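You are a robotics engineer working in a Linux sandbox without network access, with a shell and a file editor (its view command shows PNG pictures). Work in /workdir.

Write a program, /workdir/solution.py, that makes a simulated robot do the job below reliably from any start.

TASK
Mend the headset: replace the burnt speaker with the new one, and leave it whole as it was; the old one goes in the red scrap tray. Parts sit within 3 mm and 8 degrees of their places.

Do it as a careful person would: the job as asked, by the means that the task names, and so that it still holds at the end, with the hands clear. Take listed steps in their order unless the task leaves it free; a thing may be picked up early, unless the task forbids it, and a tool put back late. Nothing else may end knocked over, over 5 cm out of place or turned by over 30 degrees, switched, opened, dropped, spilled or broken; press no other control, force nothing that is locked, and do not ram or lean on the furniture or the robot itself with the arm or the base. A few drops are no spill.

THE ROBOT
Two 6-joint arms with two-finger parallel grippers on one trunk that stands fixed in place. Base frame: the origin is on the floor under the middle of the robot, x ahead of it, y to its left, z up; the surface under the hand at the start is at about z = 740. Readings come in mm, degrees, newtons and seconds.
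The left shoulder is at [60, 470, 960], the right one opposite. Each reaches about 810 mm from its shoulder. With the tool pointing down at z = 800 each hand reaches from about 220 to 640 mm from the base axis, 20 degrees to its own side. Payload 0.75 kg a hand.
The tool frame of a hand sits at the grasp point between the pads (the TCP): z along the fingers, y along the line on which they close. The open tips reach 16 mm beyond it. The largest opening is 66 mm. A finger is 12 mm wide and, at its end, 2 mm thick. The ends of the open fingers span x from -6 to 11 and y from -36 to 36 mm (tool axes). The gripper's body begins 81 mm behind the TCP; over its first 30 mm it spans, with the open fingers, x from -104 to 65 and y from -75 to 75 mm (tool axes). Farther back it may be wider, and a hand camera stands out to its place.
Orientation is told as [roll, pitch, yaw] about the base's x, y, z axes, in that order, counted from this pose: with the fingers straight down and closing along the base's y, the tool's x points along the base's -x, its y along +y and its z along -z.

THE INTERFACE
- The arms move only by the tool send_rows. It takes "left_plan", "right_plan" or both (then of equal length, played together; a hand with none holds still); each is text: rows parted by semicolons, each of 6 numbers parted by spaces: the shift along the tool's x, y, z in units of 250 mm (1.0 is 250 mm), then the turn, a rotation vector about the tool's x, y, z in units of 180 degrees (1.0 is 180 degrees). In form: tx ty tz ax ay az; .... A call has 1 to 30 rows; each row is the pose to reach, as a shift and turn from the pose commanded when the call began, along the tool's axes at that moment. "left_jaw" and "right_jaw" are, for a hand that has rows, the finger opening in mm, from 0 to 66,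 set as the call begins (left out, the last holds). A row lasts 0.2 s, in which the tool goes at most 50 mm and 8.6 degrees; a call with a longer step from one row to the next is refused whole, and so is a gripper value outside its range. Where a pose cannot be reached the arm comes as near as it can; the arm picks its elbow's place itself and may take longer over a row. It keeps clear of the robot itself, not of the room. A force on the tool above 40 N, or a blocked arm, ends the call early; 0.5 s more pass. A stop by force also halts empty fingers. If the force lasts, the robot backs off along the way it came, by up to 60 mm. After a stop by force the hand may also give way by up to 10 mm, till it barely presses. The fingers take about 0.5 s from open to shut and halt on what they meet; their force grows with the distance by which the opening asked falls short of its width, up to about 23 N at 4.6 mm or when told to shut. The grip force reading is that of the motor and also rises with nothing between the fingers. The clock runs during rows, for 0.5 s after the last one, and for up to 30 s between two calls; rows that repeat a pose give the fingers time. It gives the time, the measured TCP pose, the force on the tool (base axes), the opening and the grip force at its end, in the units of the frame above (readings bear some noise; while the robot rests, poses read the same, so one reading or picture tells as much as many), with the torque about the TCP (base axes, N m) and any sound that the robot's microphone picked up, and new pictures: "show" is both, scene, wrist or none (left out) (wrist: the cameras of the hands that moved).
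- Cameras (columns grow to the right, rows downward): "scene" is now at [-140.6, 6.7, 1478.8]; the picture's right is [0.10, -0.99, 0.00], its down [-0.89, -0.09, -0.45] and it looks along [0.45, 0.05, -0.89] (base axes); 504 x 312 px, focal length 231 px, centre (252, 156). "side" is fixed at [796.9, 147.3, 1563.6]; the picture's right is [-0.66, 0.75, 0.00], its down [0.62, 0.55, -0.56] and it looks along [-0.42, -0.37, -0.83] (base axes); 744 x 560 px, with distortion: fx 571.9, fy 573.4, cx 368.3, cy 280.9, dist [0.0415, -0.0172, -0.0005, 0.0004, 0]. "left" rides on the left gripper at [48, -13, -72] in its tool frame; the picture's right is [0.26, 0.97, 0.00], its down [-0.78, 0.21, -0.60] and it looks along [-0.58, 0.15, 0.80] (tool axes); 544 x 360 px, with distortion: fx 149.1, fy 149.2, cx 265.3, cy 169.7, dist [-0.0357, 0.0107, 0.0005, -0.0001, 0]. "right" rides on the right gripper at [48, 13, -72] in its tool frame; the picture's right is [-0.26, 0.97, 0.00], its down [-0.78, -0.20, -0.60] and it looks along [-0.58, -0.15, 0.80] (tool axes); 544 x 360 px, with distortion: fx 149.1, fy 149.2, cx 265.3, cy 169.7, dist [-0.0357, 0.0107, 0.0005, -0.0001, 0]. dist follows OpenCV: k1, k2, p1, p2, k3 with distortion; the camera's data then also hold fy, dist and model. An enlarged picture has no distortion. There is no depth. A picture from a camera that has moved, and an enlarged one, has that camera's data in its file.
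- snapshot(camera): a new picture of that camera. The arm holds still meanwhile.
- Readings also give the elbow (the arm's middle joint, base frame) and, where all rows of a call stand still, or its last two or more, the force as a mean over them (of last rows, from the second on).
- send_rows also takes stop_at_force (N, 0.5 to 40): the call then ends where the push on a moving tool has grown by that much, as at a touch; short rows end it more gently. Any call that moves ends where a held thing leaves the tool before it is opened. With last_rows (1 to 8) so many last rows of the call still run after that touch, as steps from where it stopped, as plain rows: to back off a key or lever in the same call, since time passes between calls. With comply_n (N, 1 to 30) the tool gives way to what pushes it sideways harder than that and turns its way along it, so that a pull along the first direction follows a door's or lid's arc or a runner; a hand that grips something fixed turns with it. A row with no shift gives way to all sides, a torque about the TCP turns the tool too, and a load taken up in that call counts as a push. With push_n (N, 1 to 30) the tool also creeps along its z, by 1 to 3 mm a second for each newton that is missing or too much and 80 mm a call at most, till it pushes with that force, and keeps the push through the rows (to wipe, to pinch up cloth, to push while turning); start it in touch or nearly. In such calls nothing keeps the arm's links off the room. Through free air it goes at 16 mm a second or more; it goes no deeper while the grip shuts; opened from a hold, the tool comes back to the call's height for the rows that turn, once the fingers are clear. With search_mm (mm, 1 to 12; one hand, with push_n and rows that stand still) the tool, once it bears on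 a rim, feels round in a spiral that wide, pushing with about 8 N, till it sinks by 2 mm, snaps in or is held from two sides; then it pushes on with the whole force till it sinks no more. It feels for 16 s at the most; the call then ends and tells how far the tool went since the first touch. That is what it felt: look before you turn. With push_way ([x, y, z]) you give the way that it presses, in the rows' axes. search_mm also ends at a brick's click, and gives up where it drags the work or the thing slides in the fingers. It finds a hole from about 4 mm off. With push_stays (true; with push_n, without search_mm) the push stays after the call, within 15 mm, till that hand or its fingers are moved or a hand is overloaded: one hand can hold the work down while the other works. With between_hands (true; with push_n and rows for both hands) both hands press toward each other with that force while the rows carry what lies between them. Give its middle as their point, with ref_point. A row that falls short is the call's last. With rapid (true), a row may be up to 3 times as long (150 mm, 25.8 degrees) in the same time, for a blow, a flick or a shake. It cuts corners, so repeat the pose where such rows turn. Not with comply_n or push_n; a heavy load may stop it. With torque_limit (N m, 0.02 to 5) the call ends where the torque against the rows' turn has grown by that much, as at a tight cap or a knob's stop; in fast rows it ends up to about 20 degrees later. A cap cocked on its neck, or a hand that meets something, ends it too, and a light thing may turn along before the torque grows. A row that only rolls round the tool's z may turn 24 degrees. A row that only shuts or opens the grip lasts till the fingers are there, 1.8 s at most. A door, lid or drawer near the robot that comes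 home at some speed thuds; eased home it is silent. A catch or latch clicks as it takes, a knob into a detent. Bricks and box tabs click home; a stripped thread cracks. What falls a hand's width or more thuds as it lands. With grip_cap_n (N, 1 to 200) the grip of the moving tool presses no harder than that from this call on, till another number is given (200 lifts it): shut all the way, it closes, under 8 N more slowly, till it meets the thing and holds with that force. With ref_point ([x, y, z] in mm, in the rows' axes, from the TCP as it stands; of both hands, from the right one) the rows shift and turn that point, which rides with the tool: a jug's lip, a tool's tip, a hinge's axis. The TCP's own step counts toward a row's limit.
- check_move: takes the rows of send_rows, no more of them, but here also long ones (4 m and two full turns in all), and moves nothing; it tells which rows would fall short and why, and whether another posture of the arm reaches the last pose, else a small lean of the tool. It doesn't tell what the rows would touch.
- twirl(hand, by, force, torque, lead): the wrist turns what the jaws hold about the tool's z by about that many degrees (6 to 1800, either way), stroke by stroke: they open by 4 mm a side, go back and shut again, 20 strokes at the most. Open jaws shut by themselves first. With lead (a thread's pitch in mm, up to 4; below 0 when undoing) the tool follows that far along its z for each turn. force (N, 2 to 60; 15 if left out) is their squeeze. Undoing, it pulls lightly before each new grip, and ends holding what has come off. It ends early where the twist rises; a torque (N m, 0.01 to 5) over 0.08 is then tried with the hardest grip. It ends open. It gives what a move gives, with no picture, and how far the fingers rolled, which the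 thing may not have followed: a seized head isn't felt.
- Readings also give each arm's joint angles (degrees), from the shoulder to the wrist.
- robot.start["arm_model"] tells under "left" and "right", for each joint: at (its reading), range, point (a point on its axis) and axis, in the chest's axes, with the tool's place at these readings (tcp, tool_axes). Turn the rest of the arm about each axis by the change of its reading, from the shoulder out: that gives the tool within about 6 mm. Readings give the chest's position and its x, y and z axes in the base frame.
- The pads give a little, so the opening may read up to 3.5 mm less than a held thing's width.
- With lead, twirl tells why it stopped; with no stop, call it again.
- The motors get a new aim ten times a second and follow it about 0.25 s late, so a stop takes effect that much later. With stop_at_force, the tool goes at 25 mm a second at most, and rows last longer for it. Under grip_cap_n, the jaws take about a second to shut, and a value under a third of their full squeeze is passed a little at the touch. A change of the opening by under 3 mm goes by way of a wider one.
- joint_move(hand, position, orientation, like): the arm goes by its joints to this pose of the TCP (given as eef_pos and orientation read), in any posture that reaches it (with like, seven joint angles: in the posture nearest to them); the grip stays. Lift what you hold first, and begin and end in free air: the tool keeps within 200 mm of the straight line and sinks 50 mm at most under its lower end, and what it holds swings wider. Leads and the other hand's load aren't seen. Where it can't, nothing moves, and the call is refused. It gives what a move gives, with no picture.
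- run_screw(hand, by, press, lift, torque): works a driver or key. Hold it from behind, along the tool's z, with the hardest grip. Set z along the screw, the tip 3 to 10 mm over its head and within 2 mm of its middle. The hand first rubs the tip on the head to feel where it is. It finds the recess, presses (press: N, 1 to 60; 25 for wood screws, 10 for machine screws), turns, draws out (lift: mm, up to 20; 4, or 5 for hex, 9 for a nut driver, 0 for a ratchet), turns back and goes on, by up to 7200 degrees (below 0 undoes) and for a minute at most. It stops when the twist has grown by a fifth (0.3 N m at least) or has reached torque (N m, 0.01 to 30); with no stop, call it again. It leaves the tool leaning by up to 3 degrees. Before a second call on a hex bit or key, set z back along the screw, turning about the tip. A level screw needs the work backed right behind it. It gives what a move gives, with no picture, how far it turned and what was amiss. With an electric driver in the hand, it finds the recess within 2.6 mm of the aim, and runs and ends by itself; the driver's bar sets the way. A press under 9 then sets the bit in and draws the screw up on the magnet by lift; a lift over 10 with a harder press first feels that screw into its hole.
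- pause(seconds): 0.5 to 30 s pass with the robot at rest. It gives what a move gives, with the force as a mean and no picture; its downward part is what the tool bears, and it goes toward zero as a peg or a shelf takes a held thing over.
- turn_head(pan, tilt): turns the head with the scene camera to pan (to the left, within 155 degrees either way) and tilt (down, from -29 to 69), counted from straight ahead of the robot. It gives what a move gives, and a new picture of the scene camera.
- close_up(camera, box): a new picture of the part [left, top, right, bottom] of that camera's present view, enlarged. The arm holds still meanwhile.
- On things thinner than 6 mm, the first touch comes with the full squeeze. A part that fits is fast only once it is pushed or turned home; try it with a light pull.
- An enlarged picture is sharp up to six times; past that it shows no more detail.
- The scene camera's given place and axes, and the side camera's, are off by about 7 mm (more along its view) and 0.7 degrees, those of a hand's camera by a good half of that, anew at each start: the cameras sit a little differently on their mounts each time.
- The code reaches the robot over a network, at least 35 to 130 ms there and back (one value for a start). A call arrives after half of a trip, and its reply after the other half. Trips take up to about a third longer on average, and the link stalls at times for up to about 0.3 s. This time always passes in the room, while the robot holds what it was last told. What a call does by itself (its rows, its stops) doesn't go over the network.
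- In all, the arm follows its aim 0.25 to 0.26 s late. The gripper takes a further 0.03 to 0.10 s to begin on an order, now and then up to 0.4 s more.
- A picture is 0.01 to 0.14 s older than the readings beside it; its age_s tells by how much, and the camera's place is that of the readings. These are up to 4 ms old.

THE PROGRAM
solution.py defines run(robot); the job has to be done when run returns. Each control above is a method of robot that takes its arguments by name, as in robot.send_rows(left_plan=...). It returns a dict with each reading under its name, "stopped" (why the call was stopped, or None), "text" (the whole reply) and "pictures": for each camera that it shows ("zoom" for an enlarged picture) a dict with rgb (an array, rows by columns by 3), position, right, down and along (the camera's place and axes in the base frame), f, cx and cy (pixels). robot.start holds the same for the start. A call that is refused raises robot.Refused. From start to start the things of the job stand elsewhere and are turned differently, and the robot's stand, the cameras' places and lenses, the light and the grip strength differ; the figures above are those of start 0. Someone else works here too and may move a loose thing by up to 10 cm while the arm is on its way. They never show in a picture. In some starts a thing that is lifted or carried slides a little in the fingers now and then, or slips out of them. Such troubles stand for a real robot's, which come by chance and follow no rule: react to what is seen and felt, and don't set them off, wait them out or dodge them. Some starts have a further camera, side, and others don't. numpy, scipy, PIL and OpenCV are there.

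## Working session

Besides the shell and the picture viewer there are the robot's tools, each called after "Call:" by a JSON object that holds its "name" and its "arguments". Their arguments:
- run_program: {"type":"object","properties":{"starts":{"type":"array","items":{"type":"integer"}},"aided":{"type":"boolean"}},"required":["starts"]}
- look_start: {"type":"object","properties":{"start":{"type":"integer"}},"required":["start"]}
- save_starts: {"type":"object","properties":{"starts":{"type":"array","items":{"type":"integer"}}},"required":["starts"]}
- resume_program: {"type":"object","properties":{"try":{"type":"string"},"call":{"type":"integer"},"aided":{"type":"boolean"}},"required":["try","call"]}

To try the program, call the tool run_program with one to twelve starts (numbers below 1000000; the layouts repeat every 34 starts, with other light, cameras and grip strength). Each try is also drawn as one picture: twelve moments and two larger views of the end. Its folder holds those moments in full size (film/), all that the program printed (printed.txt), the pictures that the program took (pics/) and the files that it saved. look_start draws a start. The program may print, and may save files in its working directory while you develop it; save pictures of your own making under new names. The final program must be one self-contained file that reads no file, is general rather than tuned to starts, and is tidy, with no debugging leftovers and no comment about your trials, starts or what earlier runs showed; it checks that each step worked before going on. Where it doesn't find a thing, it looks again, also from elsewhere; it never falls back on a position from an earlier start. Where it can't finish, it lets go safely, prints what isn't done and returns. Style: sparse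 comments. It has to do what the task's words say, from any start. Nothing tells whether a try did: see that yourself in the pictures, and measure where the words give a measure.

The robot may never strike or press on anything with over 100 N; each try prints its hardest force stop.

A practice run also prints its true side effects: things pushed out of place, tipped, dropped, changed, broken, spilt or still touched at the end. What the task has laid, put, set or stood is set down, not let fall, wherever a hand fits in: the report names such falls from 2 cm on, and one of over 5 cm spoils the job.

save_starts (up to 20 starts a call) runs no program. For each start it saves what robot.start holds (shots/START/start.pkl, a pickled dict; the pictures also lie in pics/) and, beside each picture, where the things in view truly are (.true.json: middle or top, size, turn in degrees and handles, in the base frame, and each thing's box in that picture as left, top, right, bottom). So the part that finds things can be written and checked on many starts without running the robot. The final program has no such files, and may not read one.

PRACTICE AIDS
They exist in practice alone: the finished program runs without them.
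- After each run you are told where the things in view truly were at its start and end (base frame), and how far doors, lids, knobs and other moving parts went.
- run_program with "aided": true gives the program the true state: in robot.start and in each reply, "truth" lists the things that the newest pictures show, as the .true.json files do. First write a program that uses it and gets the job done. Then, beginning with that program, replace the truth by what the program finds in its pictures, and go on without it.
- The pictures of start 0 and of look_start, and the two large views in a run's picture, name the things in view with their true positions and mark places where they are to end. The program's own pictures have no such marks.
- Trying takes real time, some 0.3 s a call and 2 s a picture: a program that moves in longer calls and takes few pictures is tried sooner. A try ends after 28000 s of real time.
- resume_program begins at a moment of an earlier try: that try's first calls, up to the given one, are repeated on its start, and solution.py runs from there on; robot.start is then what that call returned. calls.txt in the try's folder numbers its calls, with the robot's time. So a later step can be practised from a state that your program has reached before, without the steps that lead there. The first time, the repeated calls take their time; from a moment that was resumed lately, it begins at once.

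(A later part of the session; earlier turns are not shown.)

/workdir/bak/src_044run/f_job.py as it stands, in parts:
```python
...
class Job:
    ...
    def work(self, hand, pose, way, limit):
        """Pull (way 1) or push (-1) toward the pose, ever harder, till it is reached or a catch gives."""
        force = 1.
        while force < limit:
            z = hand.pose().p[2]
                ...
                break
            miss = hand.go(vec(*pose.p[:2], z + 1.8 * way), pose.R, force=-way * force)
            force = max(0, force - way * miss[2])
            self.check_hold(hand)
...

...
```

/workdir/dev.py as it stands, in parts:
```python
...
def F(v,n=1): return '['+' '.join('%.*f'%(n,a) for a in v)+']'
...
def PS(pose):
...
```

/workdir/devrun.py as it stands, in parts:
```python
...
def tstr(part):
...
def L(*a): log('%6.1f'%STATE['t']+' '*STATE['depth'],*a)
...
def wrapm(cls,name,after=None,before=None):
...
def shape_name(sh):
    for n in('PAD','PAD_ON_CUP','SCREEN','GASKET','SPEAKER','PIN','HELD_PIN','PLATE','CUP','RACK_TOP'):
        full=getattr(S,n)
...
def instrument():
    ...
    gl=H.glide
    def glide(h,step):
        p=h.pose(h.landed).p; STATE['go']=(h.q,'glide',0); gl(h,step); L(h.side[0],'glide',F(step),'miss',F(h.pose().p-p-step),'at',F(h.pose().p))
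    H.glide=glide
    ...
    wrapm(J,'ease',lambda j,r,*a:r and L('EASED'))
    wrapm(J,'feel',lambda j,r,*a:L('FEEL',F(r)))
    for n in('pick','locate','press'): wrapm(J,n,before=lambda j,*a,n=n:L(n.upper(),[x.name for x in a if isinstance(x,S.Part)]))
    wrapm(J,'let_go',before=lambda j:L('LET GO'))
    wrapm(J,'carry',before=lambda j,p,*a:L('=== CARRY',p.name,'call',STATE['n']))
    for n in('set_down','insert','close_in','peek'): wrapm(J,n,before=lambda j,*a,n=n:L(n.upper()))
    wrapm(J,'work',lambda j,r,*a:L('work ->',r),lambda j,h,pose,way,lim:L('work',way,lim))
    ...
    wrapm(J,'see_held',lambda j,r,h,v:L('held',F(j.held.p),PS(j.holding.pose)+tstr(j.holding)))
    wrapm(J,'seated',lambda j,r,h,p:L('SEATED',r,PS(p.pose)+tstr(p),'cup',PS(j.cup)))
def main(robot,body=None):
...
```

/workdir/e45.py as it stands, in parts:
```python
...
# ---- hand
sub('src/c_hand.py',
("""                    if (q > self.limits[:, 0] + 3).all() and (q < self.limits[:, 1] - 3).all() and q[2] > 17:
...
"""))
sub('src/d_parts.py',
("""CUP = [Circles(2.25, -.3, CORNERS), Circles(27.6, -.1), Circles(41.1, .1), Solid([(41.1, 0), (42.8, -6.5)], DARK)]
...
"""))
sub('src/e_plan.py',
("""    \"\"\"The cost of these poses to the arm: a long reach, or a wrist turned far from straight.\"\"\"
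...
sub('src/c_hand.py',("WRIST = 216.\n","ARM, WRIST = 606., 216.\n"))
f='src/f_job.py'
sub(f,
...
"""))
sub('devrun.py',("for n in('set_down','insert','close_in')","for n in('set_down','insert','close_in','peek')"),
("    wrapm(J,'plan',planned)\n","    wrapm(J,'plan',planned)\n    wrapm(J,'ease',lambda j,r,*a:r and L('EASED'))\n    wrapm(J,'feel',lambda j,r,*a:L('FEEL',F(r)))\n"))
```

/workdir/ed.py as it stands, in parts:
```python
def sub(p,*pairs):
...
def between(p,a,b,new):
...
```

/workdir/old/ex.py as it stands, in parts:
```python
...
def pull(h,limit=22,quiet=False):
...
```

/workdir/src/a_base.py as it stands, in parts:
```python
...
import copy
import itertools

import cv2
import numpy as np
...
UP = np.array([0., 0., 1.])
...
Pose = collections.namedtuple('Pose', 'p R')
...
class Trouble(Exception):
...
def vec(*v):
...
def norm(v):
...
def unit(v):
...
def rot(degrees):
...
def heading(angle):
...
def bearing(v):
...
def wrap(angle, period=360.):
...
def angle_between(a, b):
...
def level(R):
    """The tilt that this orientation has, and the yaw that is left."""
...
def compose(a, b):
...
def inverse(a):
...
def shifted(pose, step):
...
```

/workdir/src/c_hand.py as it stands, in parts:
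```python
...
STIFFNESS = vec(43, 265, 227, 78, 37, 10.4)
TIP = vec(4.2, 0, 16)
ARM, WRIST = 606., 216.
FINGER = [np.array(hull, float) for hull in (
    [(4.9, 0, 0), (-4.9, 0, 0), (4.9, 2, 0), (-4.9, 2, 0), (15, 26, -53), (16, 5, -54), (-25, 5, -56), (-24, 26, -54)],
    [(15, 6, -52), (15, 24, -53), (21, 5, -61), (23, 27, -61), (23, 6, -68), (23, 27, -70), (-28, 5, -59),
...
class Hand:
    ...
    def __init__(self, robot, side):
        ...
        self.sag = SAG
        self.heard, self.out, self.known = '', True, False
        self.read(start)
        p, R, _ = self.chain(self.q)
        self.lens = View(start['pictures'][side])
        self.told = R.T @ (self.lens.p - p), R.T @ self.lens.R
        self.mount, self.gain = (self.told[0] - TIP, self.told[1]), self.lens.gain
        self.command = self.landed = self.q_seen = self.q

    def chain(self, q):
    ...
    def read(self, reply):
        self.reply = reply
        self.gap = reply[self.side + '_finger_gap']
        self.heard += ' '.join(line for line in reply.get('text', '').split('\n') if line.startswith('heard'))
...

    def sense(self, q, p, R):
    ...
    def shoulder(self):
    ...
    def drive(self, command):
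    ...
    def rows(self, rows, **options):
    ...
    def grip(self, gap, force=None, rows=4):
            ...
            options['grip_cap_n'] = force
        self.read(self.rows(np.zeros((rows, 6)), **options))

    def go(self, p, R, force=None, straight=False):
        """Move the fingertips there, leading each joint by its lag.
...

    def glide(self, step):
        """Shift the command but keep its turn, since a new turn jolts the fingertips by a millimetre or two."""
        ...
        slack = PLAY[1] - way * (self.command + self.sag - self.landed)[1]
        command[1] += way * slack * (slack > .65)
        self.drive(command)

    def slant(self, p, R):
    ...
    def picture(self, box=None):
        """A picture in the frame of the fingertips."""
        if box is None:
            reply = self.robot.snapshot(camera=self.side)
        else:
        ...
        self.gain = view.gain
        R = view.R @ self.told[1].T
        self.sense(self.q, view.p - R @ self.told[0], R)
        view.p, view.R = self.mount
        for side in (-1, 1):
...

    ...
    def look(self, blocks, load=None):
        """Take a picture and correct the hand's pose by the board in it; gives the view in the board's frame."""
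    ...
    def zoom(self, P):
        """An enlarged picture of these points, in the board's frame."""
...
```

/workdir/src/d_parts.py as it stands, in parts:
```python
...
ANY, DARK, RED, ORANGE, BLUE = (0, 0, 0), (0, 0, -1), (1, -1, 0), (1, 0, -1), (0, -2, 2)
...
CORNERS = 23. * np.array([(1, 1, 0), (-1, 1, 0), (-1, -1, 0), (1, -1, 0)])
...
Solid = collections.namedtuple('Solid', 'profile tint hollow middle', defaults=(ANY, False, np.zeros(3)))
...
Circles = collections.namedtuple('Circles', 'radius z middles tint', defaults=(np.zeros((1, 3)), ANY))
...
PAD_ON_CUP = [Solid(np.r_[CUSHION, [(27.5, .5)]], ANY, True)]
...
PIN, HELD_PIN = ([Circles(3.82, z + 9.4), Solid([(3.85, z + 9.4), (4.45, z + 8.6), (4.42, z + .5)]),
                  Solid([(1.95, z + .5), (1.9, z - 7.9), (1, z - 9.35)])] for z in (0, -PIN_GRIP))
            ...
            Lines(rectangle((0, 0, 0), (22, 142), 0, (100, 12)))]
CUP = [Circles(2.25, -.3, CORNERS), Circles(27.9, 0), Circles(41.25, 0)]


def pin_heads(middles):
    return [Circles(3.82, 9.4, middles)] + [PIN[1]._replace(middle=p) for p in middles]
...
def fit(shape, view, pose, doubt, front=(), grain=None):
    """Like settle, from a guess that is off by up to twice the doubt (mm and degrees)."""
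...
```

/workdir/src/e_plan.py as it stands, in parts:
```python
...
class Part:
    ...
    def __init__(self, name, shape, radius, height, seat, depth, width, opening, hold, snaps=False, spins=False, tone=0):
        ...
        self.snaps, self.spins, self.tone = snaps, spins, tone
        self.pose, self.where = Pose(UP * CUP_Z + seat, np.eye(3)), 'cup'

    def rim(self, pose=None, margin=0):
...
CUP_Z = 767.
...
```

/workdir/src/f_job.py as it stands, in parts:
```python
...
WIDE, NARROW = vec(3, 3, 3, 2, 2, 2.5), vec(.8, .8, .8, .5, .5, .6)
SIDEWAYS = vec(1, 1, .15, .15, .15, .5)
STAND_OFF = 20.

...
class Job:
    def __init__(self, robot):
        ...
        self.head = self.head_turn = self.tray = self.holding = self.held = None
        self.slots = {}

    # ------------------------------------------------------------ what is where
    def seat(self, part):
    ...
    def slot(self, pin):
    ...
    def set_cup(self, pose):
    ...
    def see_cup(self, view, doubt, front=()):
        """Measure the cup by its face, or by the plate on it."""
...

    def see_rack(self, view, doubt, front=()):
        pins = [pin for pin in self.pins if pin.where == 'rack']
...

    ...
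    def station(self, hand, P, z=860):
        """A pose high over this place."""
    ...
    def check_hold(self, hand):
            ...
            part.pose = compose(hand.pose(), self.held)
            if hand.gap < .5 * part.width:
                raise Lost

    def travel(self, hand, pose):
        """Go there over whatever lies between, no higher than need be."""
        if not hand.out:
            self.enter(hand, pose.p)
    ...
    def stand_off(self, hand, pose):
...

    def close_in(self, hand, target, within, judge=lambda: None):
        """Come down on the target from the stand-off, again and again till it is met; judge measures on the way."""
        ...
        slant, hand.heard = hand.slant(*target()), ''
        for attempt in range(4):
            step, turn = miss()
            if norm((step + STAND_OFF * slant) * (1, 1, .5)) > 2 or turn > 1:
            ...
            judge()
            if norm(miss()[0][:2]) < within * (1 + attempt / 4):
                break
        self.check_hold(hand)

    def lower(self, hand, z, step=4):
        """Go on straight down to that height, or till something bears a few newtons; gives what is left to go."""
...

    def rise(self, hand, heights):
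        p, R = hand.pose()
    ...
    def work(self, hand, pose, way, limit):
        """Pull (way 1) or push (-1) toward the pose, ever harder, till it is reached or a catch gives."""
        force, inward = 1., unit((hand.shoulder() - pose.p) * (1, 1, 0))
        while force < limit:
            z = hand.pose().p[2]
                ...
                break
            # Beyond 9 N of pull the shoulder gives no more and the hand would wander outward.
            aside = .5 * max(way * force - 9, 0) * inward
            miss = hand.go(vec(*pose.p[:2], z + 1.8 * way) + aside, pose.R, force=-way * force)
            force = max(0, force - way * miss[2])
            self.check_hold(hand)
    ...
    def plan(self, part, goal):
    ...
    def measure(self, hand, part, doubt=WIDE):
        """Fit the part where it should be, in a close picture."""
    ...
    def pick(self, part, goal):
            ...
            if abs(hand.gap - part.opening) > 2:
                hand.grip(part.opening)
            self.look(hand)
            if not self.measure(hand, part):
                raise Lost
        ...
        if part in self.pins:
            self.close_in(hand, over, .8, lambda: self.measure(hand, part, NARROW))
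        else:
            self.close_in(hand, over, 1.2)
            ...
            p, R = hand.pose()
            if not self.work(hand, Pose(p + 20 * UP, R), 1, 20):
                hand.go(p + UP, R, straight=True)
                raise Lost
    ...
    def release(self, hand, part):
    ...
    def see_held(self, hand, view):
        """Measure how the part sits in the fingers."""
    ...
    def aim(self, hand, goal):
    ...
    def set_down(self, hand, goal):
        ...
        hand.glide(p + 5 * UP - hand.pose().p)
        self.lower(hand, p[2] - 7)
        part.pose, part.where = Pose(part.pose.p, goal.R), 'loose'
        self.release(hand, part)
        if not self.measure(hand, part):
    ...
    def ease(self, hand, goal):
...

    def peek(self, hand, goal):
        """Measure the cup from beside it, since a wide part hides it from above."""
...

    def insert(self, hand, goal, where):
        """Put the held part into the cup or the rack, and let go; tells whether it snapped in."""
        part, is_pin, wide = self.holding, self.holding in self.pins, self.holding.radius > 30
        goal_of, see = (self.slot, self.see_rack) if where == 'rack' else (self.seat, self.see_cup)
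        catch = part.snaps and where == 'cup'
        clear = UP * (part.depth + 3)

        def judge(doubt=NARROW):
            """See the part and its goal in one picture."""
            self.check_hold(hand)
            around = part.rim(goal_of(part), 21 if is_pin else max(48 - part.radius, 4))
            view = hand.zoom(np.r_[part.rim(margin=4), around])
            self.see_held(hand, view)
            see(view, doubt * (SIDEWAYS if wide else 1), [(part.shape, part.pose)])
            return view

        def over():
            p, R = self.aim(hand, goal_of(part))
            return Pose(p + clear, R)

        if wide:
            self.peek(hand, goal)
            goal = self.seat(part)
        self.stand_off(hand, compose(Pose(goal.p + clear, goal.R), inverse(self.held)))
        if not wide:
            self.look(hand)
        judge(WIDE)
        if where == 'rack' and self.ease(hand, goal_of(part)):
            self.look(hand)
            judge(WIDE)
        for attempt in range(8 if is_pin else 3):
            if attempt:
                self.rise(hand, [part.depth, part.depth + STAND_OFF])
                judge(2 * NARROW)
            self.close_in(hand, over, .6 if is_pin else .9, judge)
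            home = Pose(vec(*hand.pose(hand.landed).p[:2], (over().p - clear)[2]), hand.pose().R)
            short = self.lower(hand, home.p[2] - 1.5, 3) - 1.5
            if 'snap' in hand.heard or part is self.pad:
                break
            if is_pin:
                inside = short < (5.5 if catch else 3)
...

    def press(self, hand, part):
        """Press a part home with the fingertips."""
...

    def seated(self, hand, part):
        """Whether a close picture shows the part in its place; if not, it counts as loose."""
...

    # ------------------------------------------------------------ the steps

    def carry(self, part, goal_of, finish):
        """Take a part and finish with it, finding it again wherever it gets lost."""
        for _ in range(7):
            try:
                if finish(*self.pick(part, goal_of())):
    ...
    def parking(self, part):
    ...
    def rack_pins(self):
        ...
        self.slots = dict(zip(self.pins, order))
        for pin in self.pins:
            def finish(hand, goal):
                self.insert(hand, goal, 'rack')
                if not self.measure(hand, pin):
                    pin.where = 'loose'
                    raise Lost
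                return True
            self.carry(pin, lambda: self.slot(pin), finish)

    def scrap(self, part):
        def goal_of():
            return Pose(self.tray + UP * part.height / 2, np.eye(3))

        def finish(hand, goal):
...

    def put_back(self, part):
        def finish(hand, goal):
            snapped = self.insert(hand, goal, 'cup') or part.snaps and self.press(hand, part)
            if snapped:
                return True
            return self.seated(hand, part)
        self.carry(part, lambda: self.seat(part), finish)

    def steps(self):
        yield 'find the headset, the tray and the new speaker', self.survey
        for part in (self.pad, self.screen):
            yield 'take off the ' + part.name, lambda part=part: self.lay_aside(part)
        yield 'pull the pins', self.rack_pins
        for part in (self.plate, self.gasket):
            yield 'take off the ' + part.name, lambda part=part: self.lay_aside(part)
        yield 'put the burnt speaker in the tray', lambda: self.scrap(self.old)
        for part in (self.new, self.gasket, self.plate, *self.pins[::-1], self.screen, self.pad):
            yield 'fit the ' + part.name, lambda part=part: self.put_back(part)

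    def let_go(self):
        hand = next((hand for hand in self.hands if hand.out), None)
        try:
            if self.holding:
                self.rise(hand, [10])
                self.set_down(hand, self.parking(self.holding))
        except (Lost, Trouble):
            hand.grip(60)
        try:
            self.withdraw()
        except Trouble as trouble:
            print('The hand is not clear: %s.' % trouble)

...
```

View /workdir/pics/m1.png

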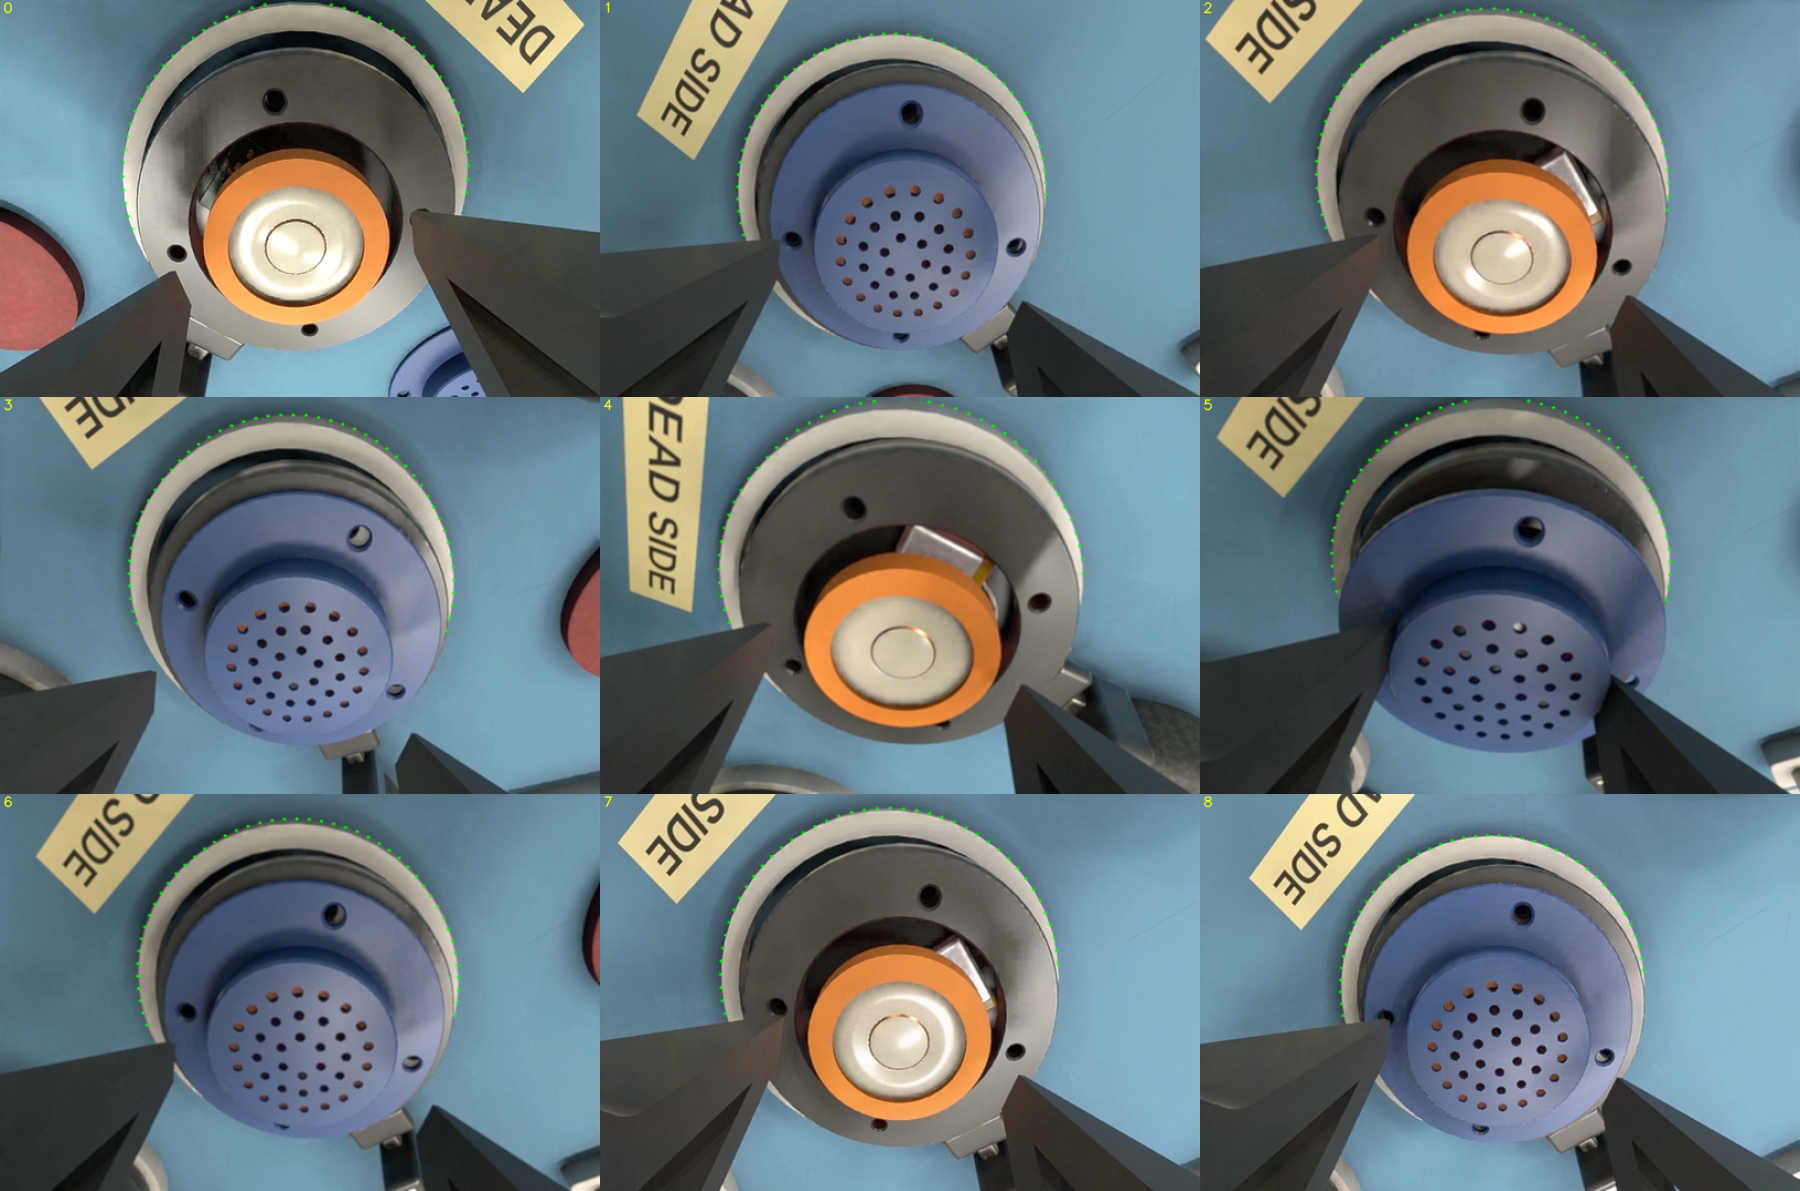

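```bash
cd /workdir && cp -r src bak/src_045run && cat ed.py && cat > e46.py <<'EOF'
from ed import *
sub('src/a_base.py',("import itertools\n","import itertools\nimport time\n"))
sub('src/c_hand.py',
("""        self.heard, self.out, self.known = '', True, False
        self.read(start)""","""        self.heard, self.out, self.known, self.dropped = '', True, False, False
        self.read(start)"""),
("""        self.told = R.T @ (self.lens.p - p), R.T @ self.lens.R
        self.mount, self.gain = (self.told[0] - TIP, self.told[1]), self.lens.gain
""","""        self.told_places, self.told_axes = [R.T @ (self.lens.p - p)], R.T @ self.lens.R
        self.mount, self.gain = (self.told_places[0] - TIP, self.told_axes), self.lens.gain
"""),
("""        self.reply = reply
""","""        self.reply, self.fresh = reply, True
        self.dropped |= 'left the tool' in (reply.get('stopped') or '')
"""),
("""        self.read(self.rows(np.zeros((rows, 6)), **options))
""","""        self.read(self.rows(np.zeros((rows, 6)), **options))
        self.dropped = False
"""),
("    def glide(self, step):","    def glide(self, step, loaded=False):"),
("command[1] += way * slack * (slack > .65)\n        self.drive(command)\n","""command[1] += way * slack * (slack > .65 and not loaded)
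        self.drive(command)

    def give(self):
        \"\"\"How far the fingertips are pushed aside for each millimetre that they are pushed up.\"\"\"
        J = self.board.R.T @ self.chain(self.q + self.error[:6])[2][:3]
        shift = J @ (J[2] / STIFFNESS)
        return shift / shift[2] - UP
"""),
("""        if box is None:
            reply = self.robot.snapshot(camera=self.side)""","""        if self.fresh:
            time.sleep(PICTURE_AGE)
        if box is None:
            reply = self.robot.snapshot(camera=self.side)"""),
("""        R = view.R @ self.told[1].T
        self.sense(self.q, view.p - R @ self.told[0], R)
""","""        # The camera's told place is a reading of the arm too, once its offset from the noisy others is known.
        R = view.R @ self.told_axes.T
        if self.fresh:
            self.told_places.append(R.T @ (view.p - self.chain(self.q)[0]))
        self.sense(self.q, view.p - R @ np.median(self.told_places, 0), R)
        if self.fresh:
            self.landed, self.fresh = self.q, False
"""),
("ARM, WRIST = 606., 216.\n","ARM, WRIST = 606., 216.\nPICTURE_AGE = .25\n"),
)
sub('src/d_parts.py',
("CUP = [Circles(2.25, -.3, CORNERS), Circles(27.9, 0), Circles(41.25, 0)]\n",
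"""CUP = [Circles(2.25, -.3, CORNERS), Circles(27.9, 0), Circles(41.25, 0)]
CUP_BODY = [Solid([(43, 0), (43, -10)])]
CRADLE = [Solid([(47.2, 4.5), (47.2, -4.5)], ORANGE)]
"""))
sub('src/e_plan.py',("        self.pose, self.where = Pose(UP * CUP_Z + seat, np.eye(3)), 'cup'\n","        self.pose, self.where, self.tugs = Pose(UP * CUP_Z + seat, np.eye(3)), 'cup', 0\n"))
f='src/f_job.py'
sub(f,
("SIDEWAYS = vec(1, 1, .15, .15, .15, .5)\n",""),
("        self.slots = {}\n","        self.slots, self.perch = {}, vec(1, 1, 14)\n"),
("""    def see_rack(self""","""    def see_cradle(self, view, front):
        pose, share = fit(CRADLE, view, Pose(self.cup.p - self.perch, np.eye(3)), (2.5, 2.5, 2.5, .4, .4, .1),
                          [*front, (CUP_BODY, self.cup)])
        return pose.p if share > .6 else None

    def track_cup(self, view, _, front):
        \"\"\"Under a wide part the cup is hidden, but the cradle in which it lies is not.\"\"\"
        cradle = self.see_cradle(view, front)
        if cradle is not None:
            self.set_cup(Pose(cradle + self.perch, self.cup.R))
        return cradle is not None

    def see_rack(self"""),
("if hand.gap < .5 * part.width:","if hand.dropped or hand.gap < .5 * part.width:"),
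("judge=lambda: None):","judge=lambda: True):"),
("""            judge()
            if norm(miss()[0][:2]) < within * (1 + attempt / 4):""","""            if judge() and norm(miss()[0][:2]) < within * (1 + attempt / 4):"""),
("for attempt in range(4):\n            step, turn = miss()","for attempt in range(5):\n            step, turn = miss()"),
("""        force, inward = 1., unit((hand.shoulder() - pose.p) * (1, 1, 0))
""","        force = 1.\n"),
("""            # Beyond 9 N of pull the shoulder gives no more and the hand would wander outward.
            aside = .5 * max(way * force - 9, 0) * inward
            miss = hand.go(vec(*pose.p[:2], z + 1.8 * way) + aside, pose.R, force=-way * force)
""","""            miss = hand.go(vec(*pose.p[:2], z + 1.8 * way), pose.R, force=-way * force)
"""),
("""            self.close_in(hand, over, .8, lambda: self.measure(hand, part, NARROW))
""","""            self.close_in(hand, over, .9, lambda: self.measure(hand, part, NARROW) or self.measure(hand, part))
"""),
("""            raise Lost
        hand.grip(0, 25""","""            raise Lost
        if part in self.pins and self.measure(hand, part, 2 * NARROW):
            if abs(compose(inverse(hand.pose()), part.pose).p - grip.held.p)[0] > 2.2:
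                raise Lost
        hand.grip(0, 25"""),
("""            if not self.work(hand, Pose(p + 20 * UP, R), 1, 20):
""","""            # A hard pull cocks the part, so a fresh grip is tried before a harder pull.
            part.tugs += 1
            if not self.work(hand, Pose(p + 20 * UP, R), 1, np.clip(6 + 3 * part.tugs, 11, 20)):
"""),
("""        self.lower(hand, p[2] - 7)
""","""        self.lower(hand, p[2] - 7)
        hand.glide(.3 * UP)
"""),
("for _ in range(7):\n            try:","for _ in range(10):\n            try:"),
)
between(f,"    def lower(self","    def rise(self",'''    def lower(self, hand, z, step=4, most=4):
        """Go on straight down to that height, or till the hand is held up by most; gives what is left to go."""
        due, led = hand.pose(hand.landed).p[2], 0
        soft = np.clip(norm((hand.pose().p - hand.shoulder())[:2]) / 560, .5, 1)
        while True:
            left, lag = hand.pose().p[2] - z, hand.pose().p[2] - due
            if left < .8 or lag > most * soft or 'snap' in hand.heard:
                break
            drop = max(left / np.ceil(left / step / soft), 1.2)
            lead = 1.15 * (lag + drop) * (lag > 2.2 * soft)
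            hand.glide((led - lead) * hand.give() - drop * UP, loaded=lead + led > 0)
            due, led = due - drop, lead
        self.check_hold(hand)
        return left

''')
between(f,"    def peek(self","    def press(self",'''    def insert(self, hand, goal, where):
        """Put the held part into the cup or the rack; tells whether it went in, and was let go."""
        part, is_pin = self.holding, self.holding in self.pins
        goal_of, see = (self.slot, self.see_rack) if where == 'rack' else (
            self.seat, self.track_cup if part.radius > 30 else self.see_cup)
        catch = part.snaps and where == 'cup'
        clear = UP * (part.depth + 3)

        def judge(doubt=NARROW):
            """See the part and its goal in one picture."""
            self.check_hold(hand)
            view = hand.zoom(np.r_[part.rim(margin=4), part.rim(goal_of(part), 21 if is_pin else 51 - part.radius)])
            self.see_held(hand, view)
            return any(see(view, d, [(part.shape, part.pose)]) for d in (doubt, WIDE))

        def over():
            p, R = self.aim(hand, goal_of(part))
            return Pose(p + clear, R)

        def off():
            judge()
            return shifted(part.pose, -UP * part.height / 3).p - shifted(goal_of(part), -UP * part.height / 3).p

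        self.stand_off(hand, compose(Pose(goal.p + clear, goal.R), inverse(self.held)))
        self.look(hand)
        judge(WIDE)
        if where == 'rack' and self.ease(hand, goal_of(part)):
            self.look(hand)
            judge(WIDE)
        for attempt in range(12 if is_pin else 3):
            if attempt:
                self.rise(hand, [part.depth, part.depth + STAND_OFF])
                judge(2 * NARROW)
                # Later tries aim a little around the place that the pictures give.
                clear[:2] = .5 * attempt ** .5 * heading(bearing(hand.pose().R[:, 0]) + 137 * (attempt - 1))[:2]
            self.close_in(hand, over, .6 if is_pin or part is self.plate else .8, judge)
            home = Pose(vec(*hand.pose(hand.landed).p[:2], (over().p - clear)[2]), hand.pose().R)
            if part is self.plate:
                self.lower(hand, home.p[2] + 1, 3, 3)
            else:
                short = self.lower(hand, home.p[2] - 1.5, 3, 6.5 if is_pin else 4) - 1.5
            if 'snap' in hand.heard or part is self.pad:
                break
            if is_pin:
                inside = short < (6.5 if catch else 4)
            else:
                miss = off()
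                inside = miss[2] < (part.depth - 2 if catch else 4 if part is self.plate else 2) and norm(miss[:2]) < 2.5
            if inside and catch:
                self.work(hand, Pose(home.p - 4 * UP, home.R), -1, 12)
                if is_pin and attempt < 4 and 'snap' not in hand.heard:
                    inside = hand.pose().p[2] - home.p[2] < 1.5
            if inside:
                break
        else:
            if is_pin or part is self.plate:
                self.rise(hand, [part.depth, part.depth + 10])
                return False
        for _ in range(3 * (part is self.plate)):
            if norm(miss[:2]) > .55:
                hand.glide(-.8 * miss * (1, 1, 0))
                miss = off()
        part.where, part.pose = where, goal_of(part)
        self.release(hand, part)
        return True

''')
sub(f,("        hand.grip(part.opening)\n        return 'snap' in hand.heard\n","        hand.grip(part.opening)\n"))
between(f,"    def seated(self","    # ------------------------------------------------------------ the steps",'''    def seated(self, hand, part, slack=0.):
        """Whether a close picture shows the part in its place; if not, it counts as loose."""
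        view = hand.zoom(part.rim(margin=26 if part in self.pins else max(52 - part.radius, 12)))
        part.where = 'loose'
        shape = PIN[:2] if part in self.pins else PAD_ON_CUP if part is self.pad else part.shape
        part.pose, share = fit(shape, view, part.pose, (1.5, 1.5, 2.5, 4, 4, 3 if part is self.plate else .1))
        front = [(shape, part.pose)]
        if part.radius > 30:
            self.track_cup(view, WIDE, front)
        elif any(self.see_cup(view, doubt, front) for doubt in (2 * NARROW, WIDE)):
            cradle = self.see_cradle(view, front)
            if cradle is not None:
                self.perch = self.cup.p - cradle
        p, R = compose(inverse(self.seat(part)), part.pose)
        aside = norm(p[:2]) + (.5 + .5 * abs(wrap(level(R)[1], 90))) * (part is self.plate)
        if part.snaps and 'snap' in hand.heard or (share > .4 and aside < 2 + slack and p[2] < 1.5 + slack + part.snaps
                                                   and angle_between(R[:, 2], UP) < 2.5 + slack + 4 * part.snaps):
            part.where = 'cup'
            self.set_cup(shifted(part.pose, -part.seat) if part is self.plate else self.cup)
        return part.where == 'cup'

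    def inspect(self, part):
        hand = self.plan(part, self.seat(part)).hand or self.hands[0]
        self.travel(hand, self.station(hand, self.cup.p, 805))
        hand.grip(66)
        hand.heard = ''
        self.look(hand)
        return self.seated(hand, part, .3)

''')
between(f,"        for pin in self.pins:\n            def finish(hand, goal):\n                self.insert","    def scrap(self",'''        for pin in self.pins:
            self.carry(pin, lambda: self.slot(pin), self.to_rack)

    def to_rack(self, hand, goal):
        pin = self.holding
        if not self.insert(hand, goal, 'rack'):
            raise Trouble('the pin does not go into the rack')
        if not self.measure(hand, pin):
            pin.where = 'loose'
            raise Lost
        return True

''')
between(f,"    def put_back(self","    def steps(self",'''    def put_back(self, part):
        def finish(hand, goal):
            if self.insert(hand, goal, 'cup'):
                if part.snaps and 'snap' not in hand.heard:
                    self.press(hand, part)
                self.seated(hand, part, .2 * attempt)
            elif part in self.pins:
                self.to_rack(hand, Pose(self.slot(part).p, level(self.rack.R)[0] @ rot([0, 0, level(part.pose.R)[1]])))
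            else:
                self.set_down(hand, self.parking(part))
            return True
        for attempt in range(6):
            self.carry(part, lambda: self.seat(part), finish)
            if part.where == 'cup':
                return
            if part is self.plate or part is self.gasket and attempt:
                self.clear_cup(part)
            elif part.where == 'rack' and all(pin.where == 'rack' for pin in self.pins):
                self.clear_cup(self.plate)
                self.put_back(self.plate)
        raise Trouble('the %s does not go into its place' % part.name)

    def clear_cup(self, part):
        """Lay the part aside, and see to it that the one under it sits right."""
        if norm((part.pose.p - self.cup.p)[:2]) < 45 + part.radius:
            self.lay_aside(part)
        under = self.gasket if part is self.plate else self.new
        if not self.inspect(under):
            self.put_back(under)

''')
sub('devrun.py',("    wrapm(J,'feel',lambda j,r,*a:L('FEEL',F(r)))\n",""),("'close_in','peek')","'close_in','inspect','clear_cup')"),
("def glide(h,step):","def glide(h,step,loaded=False):"),("gl(h,step);","gl(h,step,loaded);"),("'at',F(h.pose().p))","'at',F(h.pose().p),'LOADED' if loaded else '')"),
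("'CUP','RACK_TOP')","'CUP','CRADLE','RACK_TOP')"),("lambda j,r,h,p:L('SEATED',r,PS(p.pose)+tstr(p),'cup',PS(j.cup))","lambda j,r,h,p,*a:L('SEATED',r,PS(p.pose)+tstr(p),'cup',PS(j.cup),'perch',F(j.perch))"))
EOF
python3 e46.py && python3 -c "import dev" && python3 -m pyflakes <(cat src/*.py) 2>&1 | head
```

```text
def sub(p,*pairs):
    s=open(p).read()
    for a,b in pairs:
        assert s.count(a)==1,(p,a,s.count(a))
        s=s.replace(a,b)
    open(p,'w').write(s)
def between(p,a,b,new):
    s=open(p).read(); i=s.index(a); j=s.index(b,i) if b else len(s)
    open(p,'w').write(s[:i]+new+s[j:])
python3.13: No module named pyflakes
```

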